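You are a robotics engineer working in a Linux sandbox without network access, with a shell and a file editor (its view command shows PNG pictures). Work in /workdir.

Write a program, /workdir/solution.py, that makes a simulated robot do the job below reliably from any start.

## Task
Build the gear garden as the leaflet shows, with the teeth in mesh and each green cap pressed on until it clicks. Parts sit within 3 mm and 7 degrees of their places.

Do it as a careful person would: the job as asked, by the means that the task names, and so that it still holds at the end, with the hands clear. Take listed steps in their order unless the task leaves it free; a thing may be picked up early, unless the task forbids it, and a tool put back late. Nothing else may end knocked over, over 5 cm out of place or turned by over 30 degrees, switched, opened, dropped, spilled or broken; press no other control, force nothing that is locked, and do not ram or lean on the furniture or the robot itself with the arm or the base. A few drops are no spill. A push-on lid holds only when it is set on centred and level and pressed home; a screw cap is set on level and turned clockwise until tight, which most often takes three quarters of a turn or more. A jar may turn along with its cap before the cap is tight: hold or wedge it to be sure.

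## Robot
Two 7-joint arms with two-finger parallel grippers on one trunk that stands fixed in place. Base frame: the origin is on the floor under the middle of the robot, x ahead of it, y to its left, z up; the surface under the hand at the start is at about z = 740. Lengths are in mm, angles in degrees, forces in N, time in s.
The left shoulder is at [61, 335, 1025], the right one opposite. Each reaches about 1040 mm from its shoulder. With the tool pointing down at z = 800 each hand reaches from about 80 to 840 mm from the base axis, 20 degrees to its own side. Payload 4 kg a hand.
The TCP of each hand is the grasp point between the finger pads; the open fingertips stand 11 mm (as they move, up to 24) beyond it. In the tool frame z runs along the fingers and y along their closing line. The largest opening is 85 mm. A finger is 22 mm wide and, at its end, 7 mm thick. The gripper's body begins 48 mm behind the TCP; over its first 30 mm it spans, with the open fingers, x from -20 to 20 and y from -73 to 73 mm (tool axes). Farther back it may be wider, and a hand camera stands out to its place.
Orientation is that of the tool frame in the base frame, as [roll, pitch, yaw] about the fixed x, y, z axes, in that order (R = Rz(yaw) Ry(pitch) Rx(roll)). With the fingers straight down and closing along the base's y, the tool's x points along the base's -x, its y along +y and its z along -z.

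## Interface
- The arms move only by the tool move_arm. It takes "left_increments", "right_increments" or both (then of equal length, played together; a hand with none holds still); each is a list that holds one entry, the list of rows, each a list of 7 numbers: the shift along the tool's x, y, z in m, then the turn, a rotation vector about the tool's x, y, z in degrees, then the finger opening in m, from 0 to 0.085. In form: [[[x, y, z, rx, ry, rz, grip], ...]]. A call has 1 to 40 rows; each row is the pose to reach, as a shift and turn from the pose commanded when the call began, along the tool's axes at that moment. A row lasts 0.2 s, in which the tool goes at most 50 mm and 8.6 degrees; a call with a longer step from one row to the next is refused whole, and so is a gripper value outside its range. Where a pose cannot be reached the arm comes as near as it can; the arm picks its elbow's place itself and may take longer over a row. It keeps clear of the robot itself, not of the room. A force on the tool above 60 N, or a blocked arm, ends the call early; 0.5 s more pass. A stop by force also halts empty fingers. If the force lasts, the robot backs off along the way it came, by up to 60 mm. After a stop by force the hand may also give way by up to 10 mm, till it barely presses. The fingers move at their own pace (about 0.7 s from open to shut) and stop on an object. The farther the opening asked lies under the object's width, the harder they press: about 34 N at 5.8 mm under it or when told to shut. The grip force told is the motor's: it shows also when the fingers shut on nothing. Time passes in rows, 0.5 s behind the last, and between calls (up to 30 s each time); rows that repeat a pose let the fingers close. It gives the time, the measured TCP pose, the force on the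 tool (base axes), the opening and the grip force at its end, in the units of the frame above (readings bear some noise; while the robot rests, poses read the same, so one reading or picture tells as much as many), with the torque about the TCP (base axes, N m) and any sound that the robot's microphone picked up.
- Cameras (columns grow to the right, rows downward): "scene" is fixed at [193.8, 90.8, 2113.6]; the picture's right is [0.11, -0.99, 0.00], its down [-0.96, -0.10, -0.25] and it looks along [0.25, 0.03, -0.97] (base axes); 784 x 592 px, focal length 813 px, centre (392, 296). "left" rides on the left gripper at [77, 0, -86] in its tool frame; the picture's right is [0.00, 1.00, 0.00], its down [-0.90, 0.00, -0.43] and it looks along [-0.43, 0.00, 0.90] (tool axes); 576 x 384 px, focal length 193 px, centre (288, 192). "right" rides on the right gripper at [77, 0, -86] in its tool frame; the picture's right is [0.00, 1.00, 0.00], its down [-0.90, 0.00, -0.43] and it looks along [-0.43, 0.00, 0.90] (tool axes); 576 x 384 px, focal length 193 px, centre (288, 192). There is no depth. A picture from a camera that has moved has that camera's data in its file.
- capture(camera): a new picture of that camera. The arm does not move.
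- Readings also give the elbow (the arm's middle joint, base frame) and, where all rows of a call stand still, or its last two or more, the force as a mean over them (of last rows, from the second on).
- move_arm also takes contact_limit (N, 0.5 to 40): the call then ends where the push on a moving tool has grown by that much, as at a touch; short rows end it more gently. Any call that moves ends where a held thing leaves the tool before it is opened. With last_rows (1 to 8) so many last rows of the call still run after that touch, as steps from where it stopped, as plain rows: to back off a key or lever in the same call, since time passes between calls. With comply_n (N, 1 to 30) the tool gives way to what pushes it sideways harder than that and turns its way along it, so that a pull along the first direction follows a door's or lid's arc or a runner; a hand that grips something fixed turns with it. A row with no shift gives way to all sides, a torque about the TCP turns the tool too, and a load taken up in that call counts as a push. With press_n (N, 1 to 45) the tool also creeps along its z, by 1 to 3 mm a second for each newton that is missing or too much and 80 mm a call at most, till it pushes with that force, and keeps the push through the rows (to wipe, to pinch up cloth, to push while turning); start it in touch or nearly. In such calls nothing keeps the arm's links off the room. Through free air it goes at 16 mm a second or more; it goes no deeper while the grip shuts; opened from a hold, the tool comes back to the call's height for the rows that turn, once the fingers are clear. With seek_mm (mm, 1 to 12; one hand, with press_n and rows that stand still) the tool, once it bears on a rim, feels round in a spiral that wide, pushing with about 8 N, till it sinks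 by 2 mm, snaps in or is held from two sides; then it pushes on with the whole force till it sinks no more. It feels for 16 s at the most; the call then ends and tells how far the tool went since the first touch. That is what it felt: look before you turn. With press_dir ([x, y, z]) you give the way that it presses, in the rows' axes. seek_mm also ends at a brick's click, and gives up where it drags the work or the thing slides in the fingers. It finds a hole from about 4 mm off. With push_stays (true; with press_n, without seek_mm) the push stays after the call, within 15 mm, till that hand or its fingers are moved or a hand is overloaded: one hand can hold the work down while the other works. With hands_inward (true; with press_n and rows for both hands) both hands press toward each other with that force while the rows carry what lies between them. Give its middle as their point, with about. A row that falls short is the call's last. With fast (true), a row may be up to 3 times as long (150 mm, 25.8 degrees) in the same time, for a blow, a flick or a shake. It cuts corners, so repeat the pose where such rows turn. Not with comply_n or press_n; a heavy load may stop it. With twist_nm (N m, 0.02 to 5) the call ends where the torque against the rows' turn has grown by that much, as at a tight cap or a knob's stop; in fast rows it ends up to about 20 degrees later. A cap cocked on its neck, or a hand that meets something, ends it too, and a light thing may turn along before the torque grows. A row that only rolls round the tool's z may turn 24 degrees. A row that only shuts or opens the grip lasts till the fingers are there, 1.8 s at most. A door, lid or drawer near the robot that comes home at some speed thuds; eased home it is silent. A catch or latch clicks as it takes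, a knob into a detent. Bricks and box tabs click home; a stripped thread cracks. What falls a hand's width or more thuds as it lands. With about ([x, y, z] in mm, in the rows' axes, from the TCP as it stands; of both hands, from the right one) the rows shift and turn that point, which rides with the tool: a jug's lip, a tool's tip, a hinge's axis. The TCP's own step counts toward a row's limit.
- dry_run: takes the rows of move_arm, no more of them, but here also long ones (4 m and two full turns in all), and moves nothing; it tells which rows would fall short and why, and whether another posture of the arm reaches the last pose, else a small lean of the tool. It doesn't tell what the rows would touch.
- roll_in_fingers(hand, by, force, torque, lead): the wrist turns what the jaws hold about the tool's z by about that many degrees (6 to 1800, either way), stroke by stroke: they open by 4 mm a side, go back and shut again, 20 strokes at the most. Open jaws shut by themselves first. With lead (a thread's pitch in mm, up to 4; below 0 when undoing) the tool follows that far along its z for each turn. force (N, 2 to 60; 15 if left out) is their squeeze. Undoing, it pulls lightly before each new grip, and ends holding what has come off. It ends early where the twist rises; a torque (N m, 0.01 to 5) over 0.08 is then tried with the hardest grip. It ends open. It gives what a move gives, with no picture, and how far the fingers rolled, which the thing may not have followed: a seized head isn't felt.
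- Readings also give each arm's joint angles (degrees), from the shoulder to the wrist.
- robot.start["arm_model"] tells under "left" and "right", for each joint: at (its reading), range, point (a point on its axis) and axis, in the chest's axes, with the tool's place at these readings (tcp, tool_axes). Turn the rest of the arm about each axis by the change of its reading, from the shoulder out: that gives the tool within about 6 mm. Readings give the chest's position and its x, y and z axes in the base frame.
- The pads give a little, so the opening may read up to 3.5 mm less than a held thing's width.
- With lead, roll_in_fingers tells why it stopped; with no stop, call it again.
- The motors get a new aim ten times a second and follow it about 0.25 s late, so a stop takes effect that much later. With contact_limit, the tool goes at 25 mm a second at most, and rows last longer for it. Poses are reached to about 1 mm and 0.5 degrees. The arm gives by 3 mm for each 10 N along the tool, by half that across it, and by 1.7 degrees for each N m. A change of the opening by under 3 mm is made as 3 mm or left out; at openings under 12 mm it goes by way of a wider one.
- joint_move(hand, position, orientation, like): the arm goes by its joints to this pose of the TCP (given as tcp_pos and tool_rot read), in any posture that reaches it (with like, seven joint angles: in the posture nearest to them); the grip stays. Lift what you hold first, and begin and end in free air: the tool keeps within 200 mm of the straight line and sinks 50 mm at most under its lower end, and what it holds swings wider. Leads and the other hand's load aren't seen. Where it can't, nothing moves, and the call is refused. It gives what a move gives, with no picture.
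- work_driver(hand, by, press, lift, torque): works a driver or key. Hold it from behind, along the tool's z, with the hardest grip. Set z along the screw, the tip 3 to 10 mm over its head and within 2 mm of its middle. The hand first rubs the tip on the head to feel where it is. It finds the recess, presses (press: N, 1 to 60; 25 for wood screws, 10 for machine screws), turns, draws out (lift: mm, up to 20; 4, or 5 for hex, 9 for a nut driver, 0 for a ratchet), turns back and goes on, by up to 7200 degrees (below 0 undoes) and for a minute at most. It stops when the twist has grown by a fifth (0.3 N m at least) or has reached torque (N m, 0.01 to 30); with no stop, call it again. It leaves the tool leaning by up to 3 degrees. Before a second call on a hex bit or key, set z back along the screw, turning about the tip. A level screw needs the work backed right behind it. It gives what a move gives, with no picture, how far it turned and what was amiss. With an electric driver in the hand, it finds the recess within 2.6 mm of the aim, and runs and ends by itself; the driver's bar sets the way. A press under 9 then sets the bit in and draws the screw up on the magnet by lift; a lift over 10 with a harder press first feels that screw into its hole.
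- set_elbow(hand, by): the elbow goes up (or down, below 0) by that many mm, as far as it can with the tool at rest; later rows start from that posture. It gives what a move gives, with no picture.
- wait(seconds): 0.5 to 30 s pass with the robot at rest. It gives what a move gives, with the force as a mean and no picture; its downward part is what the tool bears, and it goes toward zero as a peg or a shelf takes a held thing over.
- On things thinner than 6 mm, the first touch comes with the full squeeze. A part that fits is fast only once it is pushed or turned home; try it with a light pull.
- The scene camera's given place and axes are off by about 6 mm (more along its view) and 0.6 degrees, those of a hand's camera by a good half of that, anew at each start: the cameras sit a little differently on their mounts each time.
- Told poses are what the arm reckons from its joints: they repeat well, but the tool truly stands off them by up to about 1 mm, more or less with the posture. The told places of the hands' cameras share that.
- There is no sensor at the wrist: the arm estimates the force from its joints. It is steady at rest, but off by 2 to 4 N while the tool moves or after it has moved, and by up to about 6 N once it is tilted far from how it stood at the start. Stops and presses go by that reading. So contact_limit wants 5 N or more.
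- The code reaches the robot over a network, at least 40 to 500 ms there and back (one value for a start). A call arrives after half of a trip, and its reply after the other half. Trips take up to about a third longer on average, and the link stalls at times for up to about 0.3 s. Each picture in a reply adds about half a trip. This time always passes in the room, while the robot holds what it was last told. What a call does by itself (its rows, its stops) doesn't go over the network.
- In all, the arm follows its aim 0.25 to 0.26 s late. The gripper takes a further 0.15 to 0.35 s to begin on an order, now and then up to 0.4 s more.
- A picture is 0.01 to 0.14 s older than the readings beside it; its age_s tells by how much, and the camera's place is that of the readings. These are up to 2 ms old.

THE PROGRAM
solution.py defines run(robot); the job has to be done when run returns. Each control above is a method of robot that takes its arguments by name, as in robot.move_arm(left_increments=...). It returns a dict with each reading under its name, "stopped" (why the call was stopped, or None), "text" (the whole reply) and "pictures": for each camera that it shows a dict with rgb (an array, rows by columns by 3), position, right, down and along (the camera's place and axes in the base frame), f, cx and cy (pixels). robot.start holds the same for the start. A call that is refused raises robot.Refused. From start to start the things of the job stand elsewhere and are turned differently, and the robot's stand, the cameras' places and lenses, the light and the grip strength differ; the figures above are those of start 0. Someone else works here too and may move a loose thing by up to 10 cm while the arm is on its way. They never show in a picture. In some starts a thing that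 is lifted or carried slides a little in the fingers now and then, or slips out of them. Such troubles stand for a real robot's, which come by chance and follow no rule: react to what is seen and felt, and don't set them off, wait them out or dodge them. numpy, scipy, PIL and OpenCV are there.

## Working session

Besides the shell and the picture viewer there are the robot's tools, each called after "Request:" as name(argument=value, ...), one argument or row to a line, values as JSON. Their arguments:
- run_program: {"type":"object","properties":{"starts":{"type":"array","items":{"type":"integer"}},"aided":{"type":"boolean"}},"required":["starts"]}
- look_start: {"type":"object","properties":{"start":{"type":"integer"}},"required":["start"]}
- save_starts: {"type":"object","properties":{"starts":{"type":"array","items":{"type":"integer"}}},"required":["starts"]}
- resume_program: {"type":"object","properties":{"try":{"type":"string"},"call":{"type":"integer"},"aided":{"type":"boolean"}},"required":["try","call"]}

Start 0 reads:
time: 0.0
left_tcp_pos: [441.4, 127.3, 1068.9]
left_tool_rot: [180.0, 0.0, 179.9]
left_force: [0.0, 0.0, 0.0]
left_ft_torque: [0.0, 0.0, 0.0]
left_finger_gap: 85.1
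left_gripper_force: 0.0
left_joint angles: [9.5, 18.8, -26.2, 81.6, 8.3, 81.4, 144.4]
left_elbow: [192.1, 314.0, 1424.1]
right_tcp_pos: [479.9, -255.3, 1027.4]
right_tool_rot: [180.0, 0.1, 180.0]
right_force: [0.0, 0.0, 0.0]
right_ft_torque: [0.0, 0.0, 0.0]
right_finger_gap: 85.1
right_gripper_force: 0.1
right_joint angles: [-32.5, 32.9, -70.2, 87.8, 31.2, 81.2, 140.4]
right_elbow: [244.1, -458.1, 1381.1]
chest position: [-0.1, 0.0, 1024.7]
chest axes: [[1.0, 0.0004, 0.0], [-0.0004, 1.0, 0.0], [0.0, 0.0, 1.0]]
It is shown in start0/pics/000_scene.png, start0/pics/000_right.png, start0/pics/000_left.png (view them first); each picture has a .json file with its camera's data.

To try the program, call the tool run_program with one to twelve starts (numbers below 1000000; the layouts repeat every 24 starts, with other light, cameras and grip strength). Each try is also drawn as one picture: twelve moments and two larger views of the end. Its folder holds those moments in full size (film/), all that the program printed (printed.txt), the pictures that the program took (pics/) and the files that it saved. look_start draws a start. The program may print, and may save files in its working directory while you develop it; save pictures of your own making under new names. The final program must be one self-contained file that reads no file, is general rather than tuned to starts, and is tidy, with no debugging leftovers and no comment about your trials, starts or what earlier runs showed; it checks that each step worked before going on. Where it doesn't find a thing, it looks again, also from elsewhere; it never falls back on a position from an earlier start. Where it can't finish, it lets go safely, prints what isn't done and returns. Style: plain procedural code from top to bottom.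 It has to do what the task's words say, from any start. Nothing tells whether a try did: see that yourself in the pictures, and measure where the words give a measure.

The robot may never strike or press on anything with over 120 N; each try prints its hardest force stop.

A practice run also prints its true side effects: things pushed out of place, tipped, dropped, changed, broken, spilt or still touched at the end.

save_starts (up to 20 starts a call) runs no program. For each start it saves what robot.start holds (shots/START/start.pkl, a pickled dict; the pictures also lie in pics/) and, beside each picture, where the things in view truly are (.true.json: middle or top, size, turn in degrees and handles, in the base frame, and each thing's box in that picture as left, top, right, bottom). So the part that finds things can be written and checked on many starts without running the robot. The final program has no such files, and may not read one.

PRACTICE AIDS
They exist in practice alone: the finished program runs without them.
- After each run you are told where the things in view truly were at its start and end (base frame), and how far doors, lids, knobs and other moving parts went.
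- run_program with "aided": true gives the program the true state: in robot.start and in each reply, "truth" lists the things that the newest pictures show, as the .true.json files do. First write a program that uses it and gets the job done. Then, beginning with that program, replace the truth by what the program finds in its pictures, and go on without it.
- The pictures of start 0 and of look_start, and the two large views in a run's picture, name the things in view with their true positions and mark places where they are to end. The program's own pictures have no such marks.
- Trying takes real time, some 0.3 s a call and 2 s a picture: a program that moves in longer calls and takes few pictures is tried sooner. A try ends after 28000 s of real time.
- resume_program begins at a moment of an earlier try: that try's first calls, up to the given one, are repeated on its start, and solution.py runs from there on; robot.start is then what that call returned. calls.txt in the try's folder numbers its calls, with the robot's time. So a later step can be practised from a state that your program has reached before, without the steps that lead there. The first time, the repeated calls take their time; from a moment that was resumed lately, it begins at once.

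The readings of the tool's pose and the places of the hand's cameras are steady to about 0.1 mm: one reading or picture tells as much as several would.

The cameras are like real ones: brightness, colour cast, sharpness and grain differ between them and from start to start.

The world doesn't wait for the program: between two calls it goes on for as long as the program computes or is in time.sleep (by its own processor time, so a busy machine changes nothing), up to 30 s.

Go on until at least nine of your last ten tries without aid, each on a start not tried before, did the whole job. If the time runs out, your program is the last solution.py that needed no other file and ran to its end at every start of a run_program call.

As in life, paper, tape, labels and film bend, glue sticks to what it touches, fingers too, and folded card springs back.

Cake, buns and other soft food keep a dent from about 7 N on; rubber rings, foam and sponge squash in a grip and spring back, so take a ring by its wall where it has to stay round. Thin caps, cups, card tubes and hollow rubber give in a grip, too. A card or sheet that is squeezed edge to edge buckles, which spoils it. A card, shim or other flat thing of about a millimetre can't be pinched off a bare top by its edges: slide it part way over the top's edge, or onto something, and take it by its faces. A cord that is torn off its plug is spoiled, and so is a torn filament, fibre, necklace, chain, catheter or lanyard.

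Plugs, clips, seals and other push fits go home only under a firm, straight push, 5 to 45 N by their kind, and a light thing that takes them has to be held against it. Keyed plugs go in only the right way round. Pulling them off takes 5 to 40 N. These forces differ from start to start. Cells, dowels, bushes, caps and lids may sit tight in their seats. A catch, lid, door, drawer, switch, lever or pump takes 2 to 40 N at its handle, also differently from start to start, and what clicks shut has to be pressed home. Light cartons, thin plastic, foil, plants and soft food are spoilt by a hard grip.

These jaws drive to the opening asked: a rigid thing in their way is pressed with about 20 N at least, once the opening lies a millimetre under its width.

```bash
cd /workdir; ls -laR . | head -50; cat start0/pics/*.json; nproc; free -g; python3 -c "import cv2, scipy, numpy; print(cv2.__version__, scipy.__version__, numpy.__version__)"
```

```text
.:
total 16
drwxr-xr-x  4 agent agent 4096 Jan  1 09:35 .
drwxr-xr-x 22 root  root  4096 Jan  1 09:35 ..
drwxr-xr-x  2 agent agent 4096 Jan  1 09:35 pics
drwxr-xr-x  3 agent agent 4096 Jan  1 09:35 start0

./pics:
total 8
drwxr-xr-x 2 agent agent 4096 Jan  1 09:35 .
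drwxr-xr-x 4 agent agent 4096 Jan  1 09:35 ..

./start0:
total 12
drwxr-xr-x 3 agent agent 4096 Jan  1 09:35 .
drwxr-xr-x 4 agent agent 4096 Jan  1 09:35 ..
drwxr-xr-x 2 agent agent 4096 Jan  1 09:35 pics

./start0/pics:
total 1284
drwxr-xr-x 2 agent agent   4096 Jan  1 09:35 .
drwxr-xr-x 3 agent agent   4096 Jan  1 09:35 ..
-rw-r--r-- 1 agent agent    192 Jan  1  1970 000_left.json
-rw-r--r-- 1 agent agent 329882 Jan  1  1970 000_left.png
-rw-r--r-- 1 agent agent    195 Jan  1  1970 000_right.json
-rw-r--r-- 1 agent agent 324913 Jan  1  1970 000_right.png
-rw-r--r-- 1 agent agent    195 Jan  1  1970 000_scene.json
-rw-r--r-- 1 agent agent 633922 Jan  1  1970 000_scene.png
{"position": [365.0, 128.2, 1154.2], "right": [0.0002, 1.0, -0.0019], "down": [0.903, 0.0006, 0.4296], "along": [0.4296, -0.0018, -0.903], "f": 193.3, "cx": 288.0, "cy": 192.0, "age_s": 0.084}{"position": [402.1, -255.0, 1113.8], "right": [-0.0003, 1.0, -0.0018], "down": [0.9028, 0.001, 0.4301], "along": [0.4301, -0.0015, -0.9028], "f": 193.3, "cx": 288.0, "cy": 192.0, "age_s": 0.093}{"position": [193.8, 90.8, 2113.6], "right": [0.1076, -0.9942, 0.0], "down": [-0.9619, -0.1041, -0.2529], "along": [0.2514, 0.0272, -0.9675], "f": 813.3, "cx": 392.0, "cy": 296.0, "age_s": 0.083}2
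               total        used        free      shared  buff/cache   available
Mem:               3           0           3           0           0           3
Swap:              0           0           0
4.12.0 1.16.1 2.3.5
```

View /workdir/start0/pics/000_scene.png

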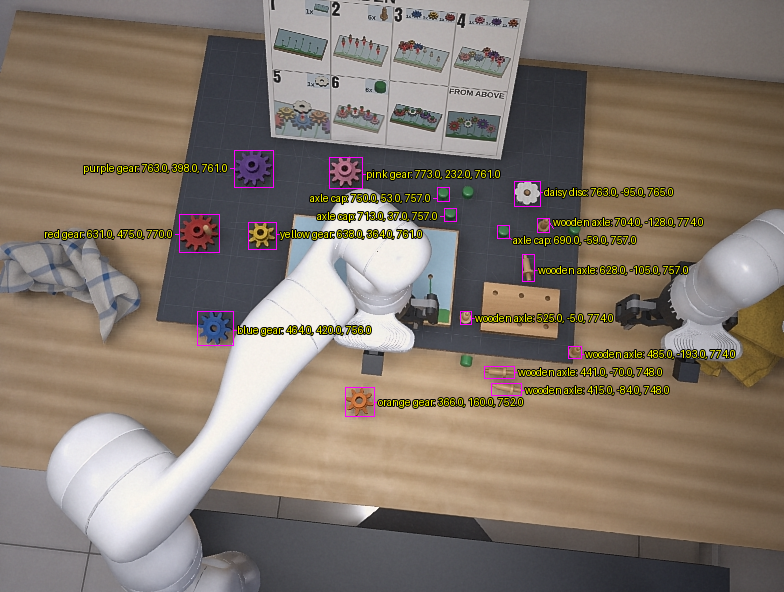

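View /workdir/start0/pics/000_right.png

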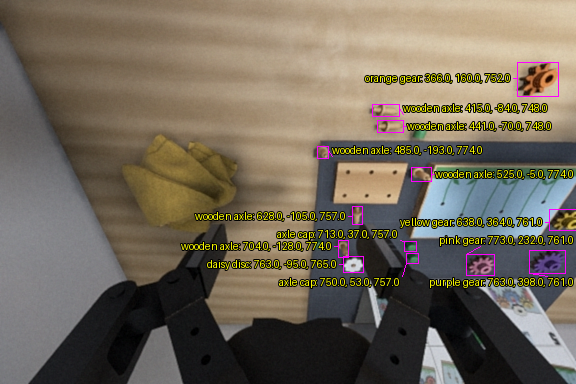

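View /workdir/start0/pics/000_left.png

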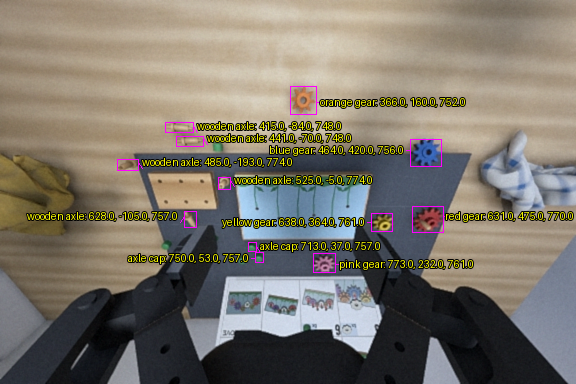

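Request:
save_starts(
  starts=[0,1,2,3,4,5,6,7,8,9,10,11],
)

```text
shots/0: start.pkl, pics/000_scene.true.json, pics/000_right.true.json, pics/000_left.true.json
shots/1: start.pkl, pics/000_scene.true.json, pics/000_right.true.json, pics/000_left.true.json
shots/2: start.pkl, pics/000_scene.true.json, pics/000_right.true.json, pics/000_left.true.json
shots/3: start.pkl, pics/000_scene.true.json, pics/000_right.true.json, pics/000_left.true.json
shots/4: start.pkl, pics/000_scene.true.json, pics/000_right.true.json, pics/000_left.true.json
shots/5: start.pkl, pics/000_scene.true.json, pics/000_right.true.json, pics/000_left.true.json
shots/6: start.pkl, pics/000_scene.true.json, pics/000_right.true.json, pics/000_left.true.json
shots/7: start.pkl, pics/000_scene.true.json, pics/000_right.true.json, pics/000_left.true.json
shots/8: start.pkl, pics/000_scene.true.json, pics/000_right.true.json, pics/000_left.true.json
shots/9: start.pkl, pics/000_scene.true.json, pics/000_right.true.json, pics/000_left.true.json
shots/10: start.pkl, pics/000_scene.true.json, pics/000_right.true.json, pics/000_left.true.json
shots/11: start.pkl, pics/000_scene.true.json, pics/000_right.true.json, pics/000_left.true.json
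```

Request:
look_start(
  start=1,
)

```text
time: 0.0
left_tcp_pos: [451.3, 88.3, 1084.7]
left_tool_rot: [-180.0, 0.0, -179.9]
left_force: [0.0, 0.0, 0.0]
left_ft_torque: [0.0, 0.0, 0.0]
left_finger_gap: 85.1
left_gripper_force: 0.0
left_joint angles: [18.3, 21.9, -20.7, 73.5, 7.6, 85.9, 141.8]
left_elbow: [209.1, 287.0, 1415.9]
right_tcp_pos: [487.0, -242.3, 1012.9]
right_tool_rot: [179.9, 0.1, 179.8]
right_force: [0.0, 0.0, 0.0]
right_ft_torque: [0.0, 0.0, 0.0]
right_finger_gap: 85.1
right_gripper_force: 0.1
right_joint angles: [-25.9, 30.0, -59.1, 88.2, 26.2, 76.6, 143.9]
right_elbow: [241.9, -427.1, 1392.1]
chest position: [-0.1, 0.1, 1024.8]
chest axes: [[1.0, 0.0004, 0.0], [-0.0004, 1.0, 0.0], [0.0, 0.0, 1.0]]
pictures: runs/002_start1/pics/000_scene.png, runs/002_start1/pics/000_right.png, runs/002_start1/pics/000_left.png
```

```bash
cd /workdir; ls -R shots/0; cat shots/0/pics/000_scene.true.json; echo; python3 -c "
import pickle
d=pickle.load(open('shots/0/start.pkl','rb'))
for k,v in d.items():
    if k!='pictures': print(k, ':', v)
    else:
        for c,p in v.items(): print(c, {a:(b if a!='rgb' else b.shape) for a,b in p.items()})
"
```

```text
shots/0:
pics
start.pkl

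shots/0/pics:
000_left.json
000_left.png
000_left.true.json
000_right.json
000_right.png
000_right.true.json
000_scene.json
000_scene.png
000_scene.true.json
{"time_s": 0.0, "things": [{"name": "wooden axle", "centre": [415.0, -84.0, 748.0], "size": [20.0, 20.0, 50.0], "yaw": 11.0, "tilt": 99, "foot_top_z": [731.0, 766.0], "box": [491, 383, 521, 395]}, {"name": "red gear", "centre": [631.0, 475.0, 770.0], "size": [68.0, 68.0, 42.0], "yaw": -90.0, "tilt": 0, "foot_top_z": [749.0, 791.0], "box": [179, 214, 219, 252]}, {"name": "wooden axle", "centre": [441.0, -70.0, 748.0], "size": [20.0, 20.0, 50.0], "yaw": 175.0, "tilt": 99, "foot_top_z": [731.0, 766.0], "box": [484, 366, 514, 378]}, {"name": "yellow gear", "centre": [638.0, 364.0, 761.0], "size": [48.0, 48.0, 24.0], "yaw": 35.0, "tilt": 0, "foot_top_z": [749.0, 773.0], "box": [248, 222, 276, 249]}, {"name": "wooden axle", "centre": [525.0, -5.0, 774.0], "size": [20.0, 20.0, 50.0], "yaw": 16.0, "tilt": 0, "foot_top_z": [749.0, 799.0], "box": [460, 311, 471, 324]}, {"name": "blue gear", "centre": [464.0, 420.0, 756.0], "size": [58.0, 56.0, 16.0], "yaw": 54.0, "tilt": 18, "foot_top_z": [736.0, 776.0], "box": [197, 311, 233, 345]}, {"name": "wooden axle", "centre": [704.0, -128.0, 774.0], "size": [20.0, 20.0, 50.0], "yaw": -110.0, "tilt": 0, "foot_top_z": [749.0, 799.0], "box": [537, 218, 549, 232]}, {"name": "orange gear", "centre": [366.0, 160.0, 752.0], "size": [48.0, 48.0, 24.0], "yaw": -141.0, "tilt": 0, "foot_top_z": [740.0, 764.0], "box": [345, 387, 374, 416]}, {"name": "wooden axle", "centre": [485.0, -193.0, 774.0], "size": [20.0, 20.0, 50.0], "yaw": 83.0, "tilt": 0, "foot_top_z": [749.0, 799.0], "box": [568, 346, 581, 358]}, {"name": "purple gear", "centre": [763.0, 398.0, 761.0], "size": [68.0, 68.0, 24.0], "yaw":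 103.0, "tilt": 0, "foot_top_z": [749.0, 773.0], "box": [234, 150, 273, 187]}, {"name": "wooden axle", "centre": [628.0, -105.0, 757.0], "size": [20.0, 20.0, 50.0], "yaw": 54.0, "tilt": 100, "foot_top_z": [742.0, 773.0], "box": [522, 254, 534, 281]}, {"name": "pink gear", "centre": [773.0, 232.0, 761.0], "size": [58.0, 56.0, 24.0], "yaw": -117.0, "tilt": 0, "foot_top_z": [749.0, 773.0], "box": [329, 157, 362, 188]}, {"name": "daisy disc", "centre": [763.0, -95.0, 765.0], "size": [44.0, 44.0, 8.0], "yaw": -90.0, "tilt": 0, "foot_top_z": [761.0, 769.0], "box": [514, 181, 540, 206]}, {"name": "axle cap", "centre": [713.0, 37.0, 757.0], "size": [20.0, 20.0, 17.0], "yaw": -146.0, "tilt": 0, "foot_top_z": [749.0, 766.0], "box": [444, 208, 456, 221]}, {"name": "axle cap", "centre": [690.0, -59.0, 757.0], "size": [20.0, 20.0, 17.0], "yaw": -36.0, "tilt": 0, "foot_top_z": [749.0, 766.0], "box": [497, 225, 509, 238]}, {"name": "axle cap", "centre": [750.0, 53.0, 757.0], "size": [20.0, 20.0, 17.0], "yaw": -85.0, "tilt": 0, "foot_top_z": [749.0, 766.0], "box": [437, 187, 449, 201]}]}
stopped : None
text : time: 0.0
left_tcp_pos: [441.4, 127.3, 1068.9]
left_tool_rot: [180.0, 0.0, 179.9]
left_force: [0.0, 0.0, 0.0]
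left_ft_torque: [0.0, 0.0, 0.0]
left_finger_gap: 85.1
left_gripper_force: 0.0
left_joint angles: [9.5, 18.8, -26.2, 81.6, 8.3, 81.4, 144.4]
left_elbow: [192.1, 314.0, 1424.1]
right_tcp_pos: [479.9, -255.3, 1027.4]
right_tool_rot: [180.0, 0.1, 180.0]
right_force: [0.0, 0.0, 0.0]
right_ft_torque: [0.0, 0.0, 0.0]
right_finger_gap: 85.1
right_gripper_force: 0.1
right_joint angles: [-32.5, 32.9, -70.2, 87.8, 31.2, 81.2, 140.4]
right_elbow: [244.1, -458.1, 1381.1]
chest position: [-0.1, 0.0, 1024.7]
chest axes: [[1.0, 0.0004, 0.0], [-0.0004, 1.0, 0.0], [0.0, 0.0, 1.0]]
time : 0.0
left_tcp_pos : [441.4, 127.3, 1068.9]
left_tool_rot : [180.0, 0.0, 179.9]
left_force : [0.0, 0.0, 0.0]
left_ft_torque : [0.0, 0.0, 0.0]
left_finger_gap : 85.1
left_gripper_force : 0.0
left_joint angles : [9.5, 18.8, -26.2, 81.6, 8.3, 81.4, 144.4]
left_elbow : [192.1, 314.0, 1424.1]
right_tcp_pos : [479.9, -255.3, 1027.4]
right_tool_rot : [180.0, 0.1, 180.0]
right_force : [0.0, 0.0, 0.0]
right_ft_torque : [0.0, 0.0, 0.0]
right_finger_gap : 85.1
right_gripper_force : 0.1
right_joint angles : [-32.5, 32.9, -70.2, 87.8, 31.2, 81.2, 140.4]
right_elbow : [244.1, -458.1, 1381.1]
chest position : [-0.1, 0.0, 1024.7]
chest axes : [[1.0, 0.0004, 0.0], [-0.0004, 1.0, 0.0], [0.0, 0.0, 1.0]]
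scene {'position': array([ 193.8,   90.8, 2113.6]), 'right': array([ 0.1076, -0.9942,  0.    ]), 'down': array([-0.9619, -0.1041, -0.2529]), 'along': array([ 0.2514,  0.0272, -0.9675]), 'f': 813.3, 'cx': 392.0, 'cy': 296.0, 'age_s': 0.083, 'rgb': (592, 784, 3)}
right {'position': array([ 402.1, -255. , 1113.8]), 'right': array([-3.0e-04,  1.0e+00, -1.8e-03]), 'down': array([0.9028, 0.001 , 0.4301]), 'along': array([ 0.4301, -0.0015, -0.9028]), 'f': 193.3, 'cx': 288.0, 'cy': 192.0, 'age_s': 0.093, 'rgb': (384, 576, 3)}
left {'position': array([ 365. ,  128.2, 1154.2]), 'right': array([ 2.0e-04,  1.0e+00, -1.9e-03]), 'down': array([9.030e-01, 6.000e-04, 4.296e-01]), 'along': array([ 0.4296, -0.0018, -0.903 ]), 'f': 193.3, 'cx': 288.0, 'cy': 192.0, 'age_s': 0.084, 'rgb': (384, 576, 3)}
arm_model : {'left': {'at': [9.45, 18.85, -26.22, 81.6, 8.32, 81.44, 144.4], 'range': [[-175.0, 175.0], [-126.0, 126.0], [-175.0, 175.0], [2.0, 145.0], [-175.0, 175.0], [-117.0, 117.0], [-175.0, 175.0]], 'point': [[60.0, 330.0, -128.4], [60.9, 335.3, 0.0], [129.0, 330.4, 199.1], [192.5, 314.1, 399.1], [356.3, 188.6, 369.1], [441.3, 127.4, 353.3], [441.3, 127.3, 185.9]], 'axis': [[0.0, 0.0, -1.0], [0.1642, 0.9864, 0.0], [0.3187, -0.0531, 0.9464], [0.5597, 0.8163, -0.1427], [0.8033, -0.5767, -0.1485], [0.5832, 0.8123, 0.0003], [0.0005, 0.0, -1.0]], 'slides': [False, False, False, False, False, False, False], 'tcp': [441.4, 127.3, 43.8], 'tool_axes': [[-1.0, 0.0014, -0.0005], [0.0014, 1.0, 0.0], [0.0005, 0.0, -1.0]]}, 'right': {'at': [-32.5, 32.9, -70.24, 87.84, 31.19, 81.21, 140.37], 'range': [[-175.0, 175.0], [-126.0, 126.0], [-175.0, 175.0], [2.0, 145.0], [-175.0, 175.0], [-117.0, 117.0], [-175.0, 175.0]], 'point': [[60.0, -330.0, -128.4], [57.1, -334.5, 0.0], [150.1, -401.3, 176.6], [243.4,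 -458.2, 356.5], [399.0, -322.4, 328.1], [479.6, -255.5, 312.0], [479.7, -255.4, 144.6]], 'axis': [[0.0, 0.0, 1.0], [0.5373, 0.8434, 0.0], [-0.4581, 0.2918, -0.8396], [-0.4848, 0.7097, 0.5112], [-0.7618, -0.6298, 0.1519], [-0.6373, 0.7706, -0.0007], [-0.0011, 0.0, 1.0]], 'slides': [False, False, False, False, False, False, False], 'tcp': [479.9, -255.4, 2.5], 'tool_axes': [[-1.0, 0.0007, -0.0011], [0.0007, 1.0, 0.0], [0.0011, 0.0, -1.0]]}}
```

View /workdir/runs/002_start1/pics/000_scene.png

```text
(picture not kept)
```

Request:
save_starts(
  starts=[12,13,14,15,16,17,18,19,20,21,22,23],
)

```text
shots/12: start.pkl, pics/000_scene.true.json, pics/000_right.true.json, pics/000_left.true.json
shots/13: start.pkl, pics/000_scene.true.json, pics/000_right.true.json, pics/000_left.true.json
shots/14: start.pkl, pics/000_scene.true.json, pics/000_right.true.json, pics/000_left.true.json
shots/15: start.pkl, pics/000_scene.true.json, pics/000_right.true.json, pics/000_left.true.json
shots/16: start.pkl, pics/000_scene.true.json, pics/000_right.true.json, pics/000_left.true.json
shots/17: start.pkl, pics/000_scene.true.json, pics/000_right.true.json, pics/000_left.true.json
shots/18: start.pkl, pics/000_scene.true.json, pics/000_right.true.json, pics/000_left.true.json
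shots/19: start.pkl, pics/000_scene.true.json, pics/000_right.true.json, pics/000_left.true.json
shots/20: start.pkl, pics/000_scene.true.json, pics/000_right.true.json, pics/000_left.true.json
shots/21: start.pkl, pics/000_scene.true.json, pics/000_right.true.json, pics/000_left.true.json
shots/22: start.pkl, pics/000_scene.true.json, pics/000_right.true.json, pics/000_left.true.json
shots/23: start.pkl, pics/000_scene.true.json, pics/000_right.true.json, pics/000_left.true.json
```

```bash
cd /workdir; mkdir -p dev; cat > dev/sheet.py <<'E'
import pickle, numpy as np, cv2
from PIL import Image
for g in range(4):
    ims=[]
    for s in range(g*6,g*6+6):
        d=pickle.load(open(f'shots/{s}/start.pkl','rb'))
        im=d['pictures']['scene']['rgb'].copy()
        cv2.putText(im,str(s),(10,30),0,1,(255,0,0),2)
        ims.append(im)
        p=d['pictures']['scene']
        print(s,p['position'],p['along'],p['f'],p['rgb'].shape, d['left_tcp_pos'],d['right_tcp_pos'],d['pictures']['left']['f'],d['pictures']['right']['f'],d['chest position'])
    Image.fromarray(np.vstack([np.hstack(ims[i:i+2]) for i in (0,2,4)])).save(f'dev/sheet{g}.png')
E
python3 dev/sheet.py
```

```text
0 [ 193.8   90.8 2113.6] [ 0.2514  0.0272 -0.9675] 813.3 (592, 784, 3) [441.4, 127.3, 1068.9] [479.9, -255.3, 1027.4] 193.3 193.3 [-0.1, 0.0, 1024.7]
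1 [ 212.1  939.8 1189.2] [ 0.3624 -0.8483 -0.386 ] 726.7 (592, 784, 3) [451.3, 88.3, 1084.7] [487.0, -242.3, 1012.9] 193.3 193.3 [-0.1, 0.1, 1024.8]
2 [ -29.9  717.8 1369. ] [ 0.6573 -0.5463 -0.5192] 813.3 (592, 784, 3) [430.8, 161.1, 1070.9] [429.1, -163.5, 1092.3] 193.3 193.3 [-0.2, -0.0, 1024.8]
3 [ 383.2  176.8 1846.6] [ 0.1888 -0.0868 -0.9782] 707.9 (592, 784, 3) [507.2, 193.4, 1032.5] [409.1, -210.3, 1099.2] 193.3 193.3 [-0.1, 0.0, 1024.7]
4 [ 262.6  136.9 1798.6] [ 0.3175 -0.0447 -0.9472] 758.8 (592, 784, 3) [442.9, 121.8, 1050.3] [487.5, -241.8, 999.9] 193.3 193.3 [-0.3, 0.0, 1025.0]
5 [ 234.4  425.4 2158.5] [ 0.2402 -0.2251 -0.9443] 813.3 (592, 784, 3) [422.0, 180.4, 1094.2] [473.7, -267.0, 1048.2] 193.3 193.3 [-0.1, 0.1, 1024.8]
6 [ 349.   142.4 1809.6] [ 0.1914 -0.0062 -0.9815] 700.0 (592, 784, 3) [424.1, 176.2, 1094.1] [414.3, -199.3, 1086.8] 193.3 193.3 [0.1, 0.1, 1024.8]
7 [ 351.4  170.2 1840.9] [ 0.1995 -0.0938 -0.9754] 684.4 (592, 784, 3) [439.8, 133.1, 1079.8] [519.5, -256.6, 1019.6] 193.3 193.3 [0.1, -0.0, 1024.9]
8 [ 249.3  228.5 2186.3] [ 0.226  -0.0925 -0.9697] 813.3 (592, 784, 3) [500.1, 212.6, 1002.4] [482.4, -250.2, 1010.4] 193.3 193.3 [0.1, 0.1, 1024.7]
9 [ 353.3  322.4 1823.1] [ 0.2417 -0.1104 -0.9641] 743.6 (592, 784, 3) [450.7, 303.6, 1057.9] [452.3, -79.3, 1052.4] 193.3 193.3 [0.0, -0.0, 1024.7]
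10 [ 360.7   38.7 1848.5] [ 0.1541 -0.046  -0.987 ] 673.6 (592, 784, 3) [451.9, 85.0, 1065.2] [482.6, -399.9, 1006.1] 193.3 193.3 [-0.1, 0.1, 1024.7]
11 [  27.1  716.6 1398.1] [ 0.59   -0.5207 -0.6171] 726.8 (592, 784, 3) [520.4, 156.4, 1021.9] [504.4, -202.6, 993.4] 193.3 193.3 [0.2, -0.1, 1024.7]
12 [ 258.6  -63.9 1791.4] [ 0.3038  0.176  -0.9363] 685.5 (592, 784, 3) [506.0, 198.7, 1035.6] [412.5, -203.3, 1099.3] 193.3 193.3 [0.0, -0.0, 1025.0]
13 [ 356.1 -160.3 1760.7] [ 0.2088  0.2791 -0.9373] 591.5 (592, 784, 3) [507.9, 192.0, 1001.0] [478.6, -258.7, 1048.2] 193.3 193.3 [0.2, -0.1, 1024.8]
14 [ 337.2 -216.3 1808.7] [ 0.1899  0.2336 -0.9536] 556.4 (592, 784, 3) [437.3, 141.6, 1062.4] [448.2, -307.9, 1052.5] 193.3 193.3 [0.0, 0.1, 1025.0]
15 [ 287.   143.2 1856.5] [ 0.2306 -0.0131 -0.973 ] 711.3 (592, 784, 3) [436.0, 145.9, 1075.7] [549.5, -327.8, 994.6] 193.3 193.3 [-0.0, 0.0, 1024.8]
16 [ 389.3 -101.9 1831.3] [ 0.1836  0.16   -0.9699] 594.0 (592, 784, 3) [490.6, 234.9, 1024.7] [500.8, -210.6, 1025.8] 193.3 193.3 [-0.0, 0.0, 1024.8]
17 [  73.4  760.8 1357.2] [ 0.5231 -0.6379 -0.5652] 765.0 (592, 784, 3) [499.2, 213.9, 992.5] [438.7, -138.2, 1100.4] 193.3 193.3 [-0.2, -0.1, 1025.1]
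18 [ 201.5  462.9 2120.8] [ 0.2642 -0.229  -0.9369] 813.3 (592, 784, 3) [415.1, 197.3, 1095.8] [491.3, -233.1, 1005.2] 193.3 193.3 [-0.0, 0.2, 1024.7]
19 [ 402.   286.4 1805. ] [ 0.1128 -0.2294 -0.9668] 608.6 (592, 784, 3) [511.4, 186.0, 1009.3] [419.5, -189.0, 1088.0] 193.3 193.3 [-0.1, -0.0, 1024.7]
20 [ 403.1   68.7 1842.5] [ 0.1807 -0.0593 -0.9817] 676.8 (592, 784, 3) [451.0, 86.5, 1087.4] [461.6, -288.5, 1053.0] 193.3 193.3 [0.1, -0.0, 1024.8]
21 [ 356.4    2.5 1813.9] [ 0.2227  0.076  -0.9719] 674.2 (592, 784, 3) [478.6, 257.3, 1071.8] [513.0, -178.9, 1020.9] 193.3 193.3 [-0.0, 0.0, 1024.8]
22 [ 341.   143.7 1848.6] [ 0.168  -0.0062 -0.9858] 673.5 (592, 784, 3) [432.4, 156.4, 1088.3] [495.9, -223.2, 1035.1] 193.3 193.3 [-0.1, 0.1, 1024.8]
23 [ 348.4  109.1 1878.7] [ 0.1629 -0.0387 -0.9859] 651.0 (592, 784, 3) [535.7, 90.6, 999.4] [436.2, -325.8, 1057.9] 193.3 193.3 [0.0, 0.0, 1024.9]
```

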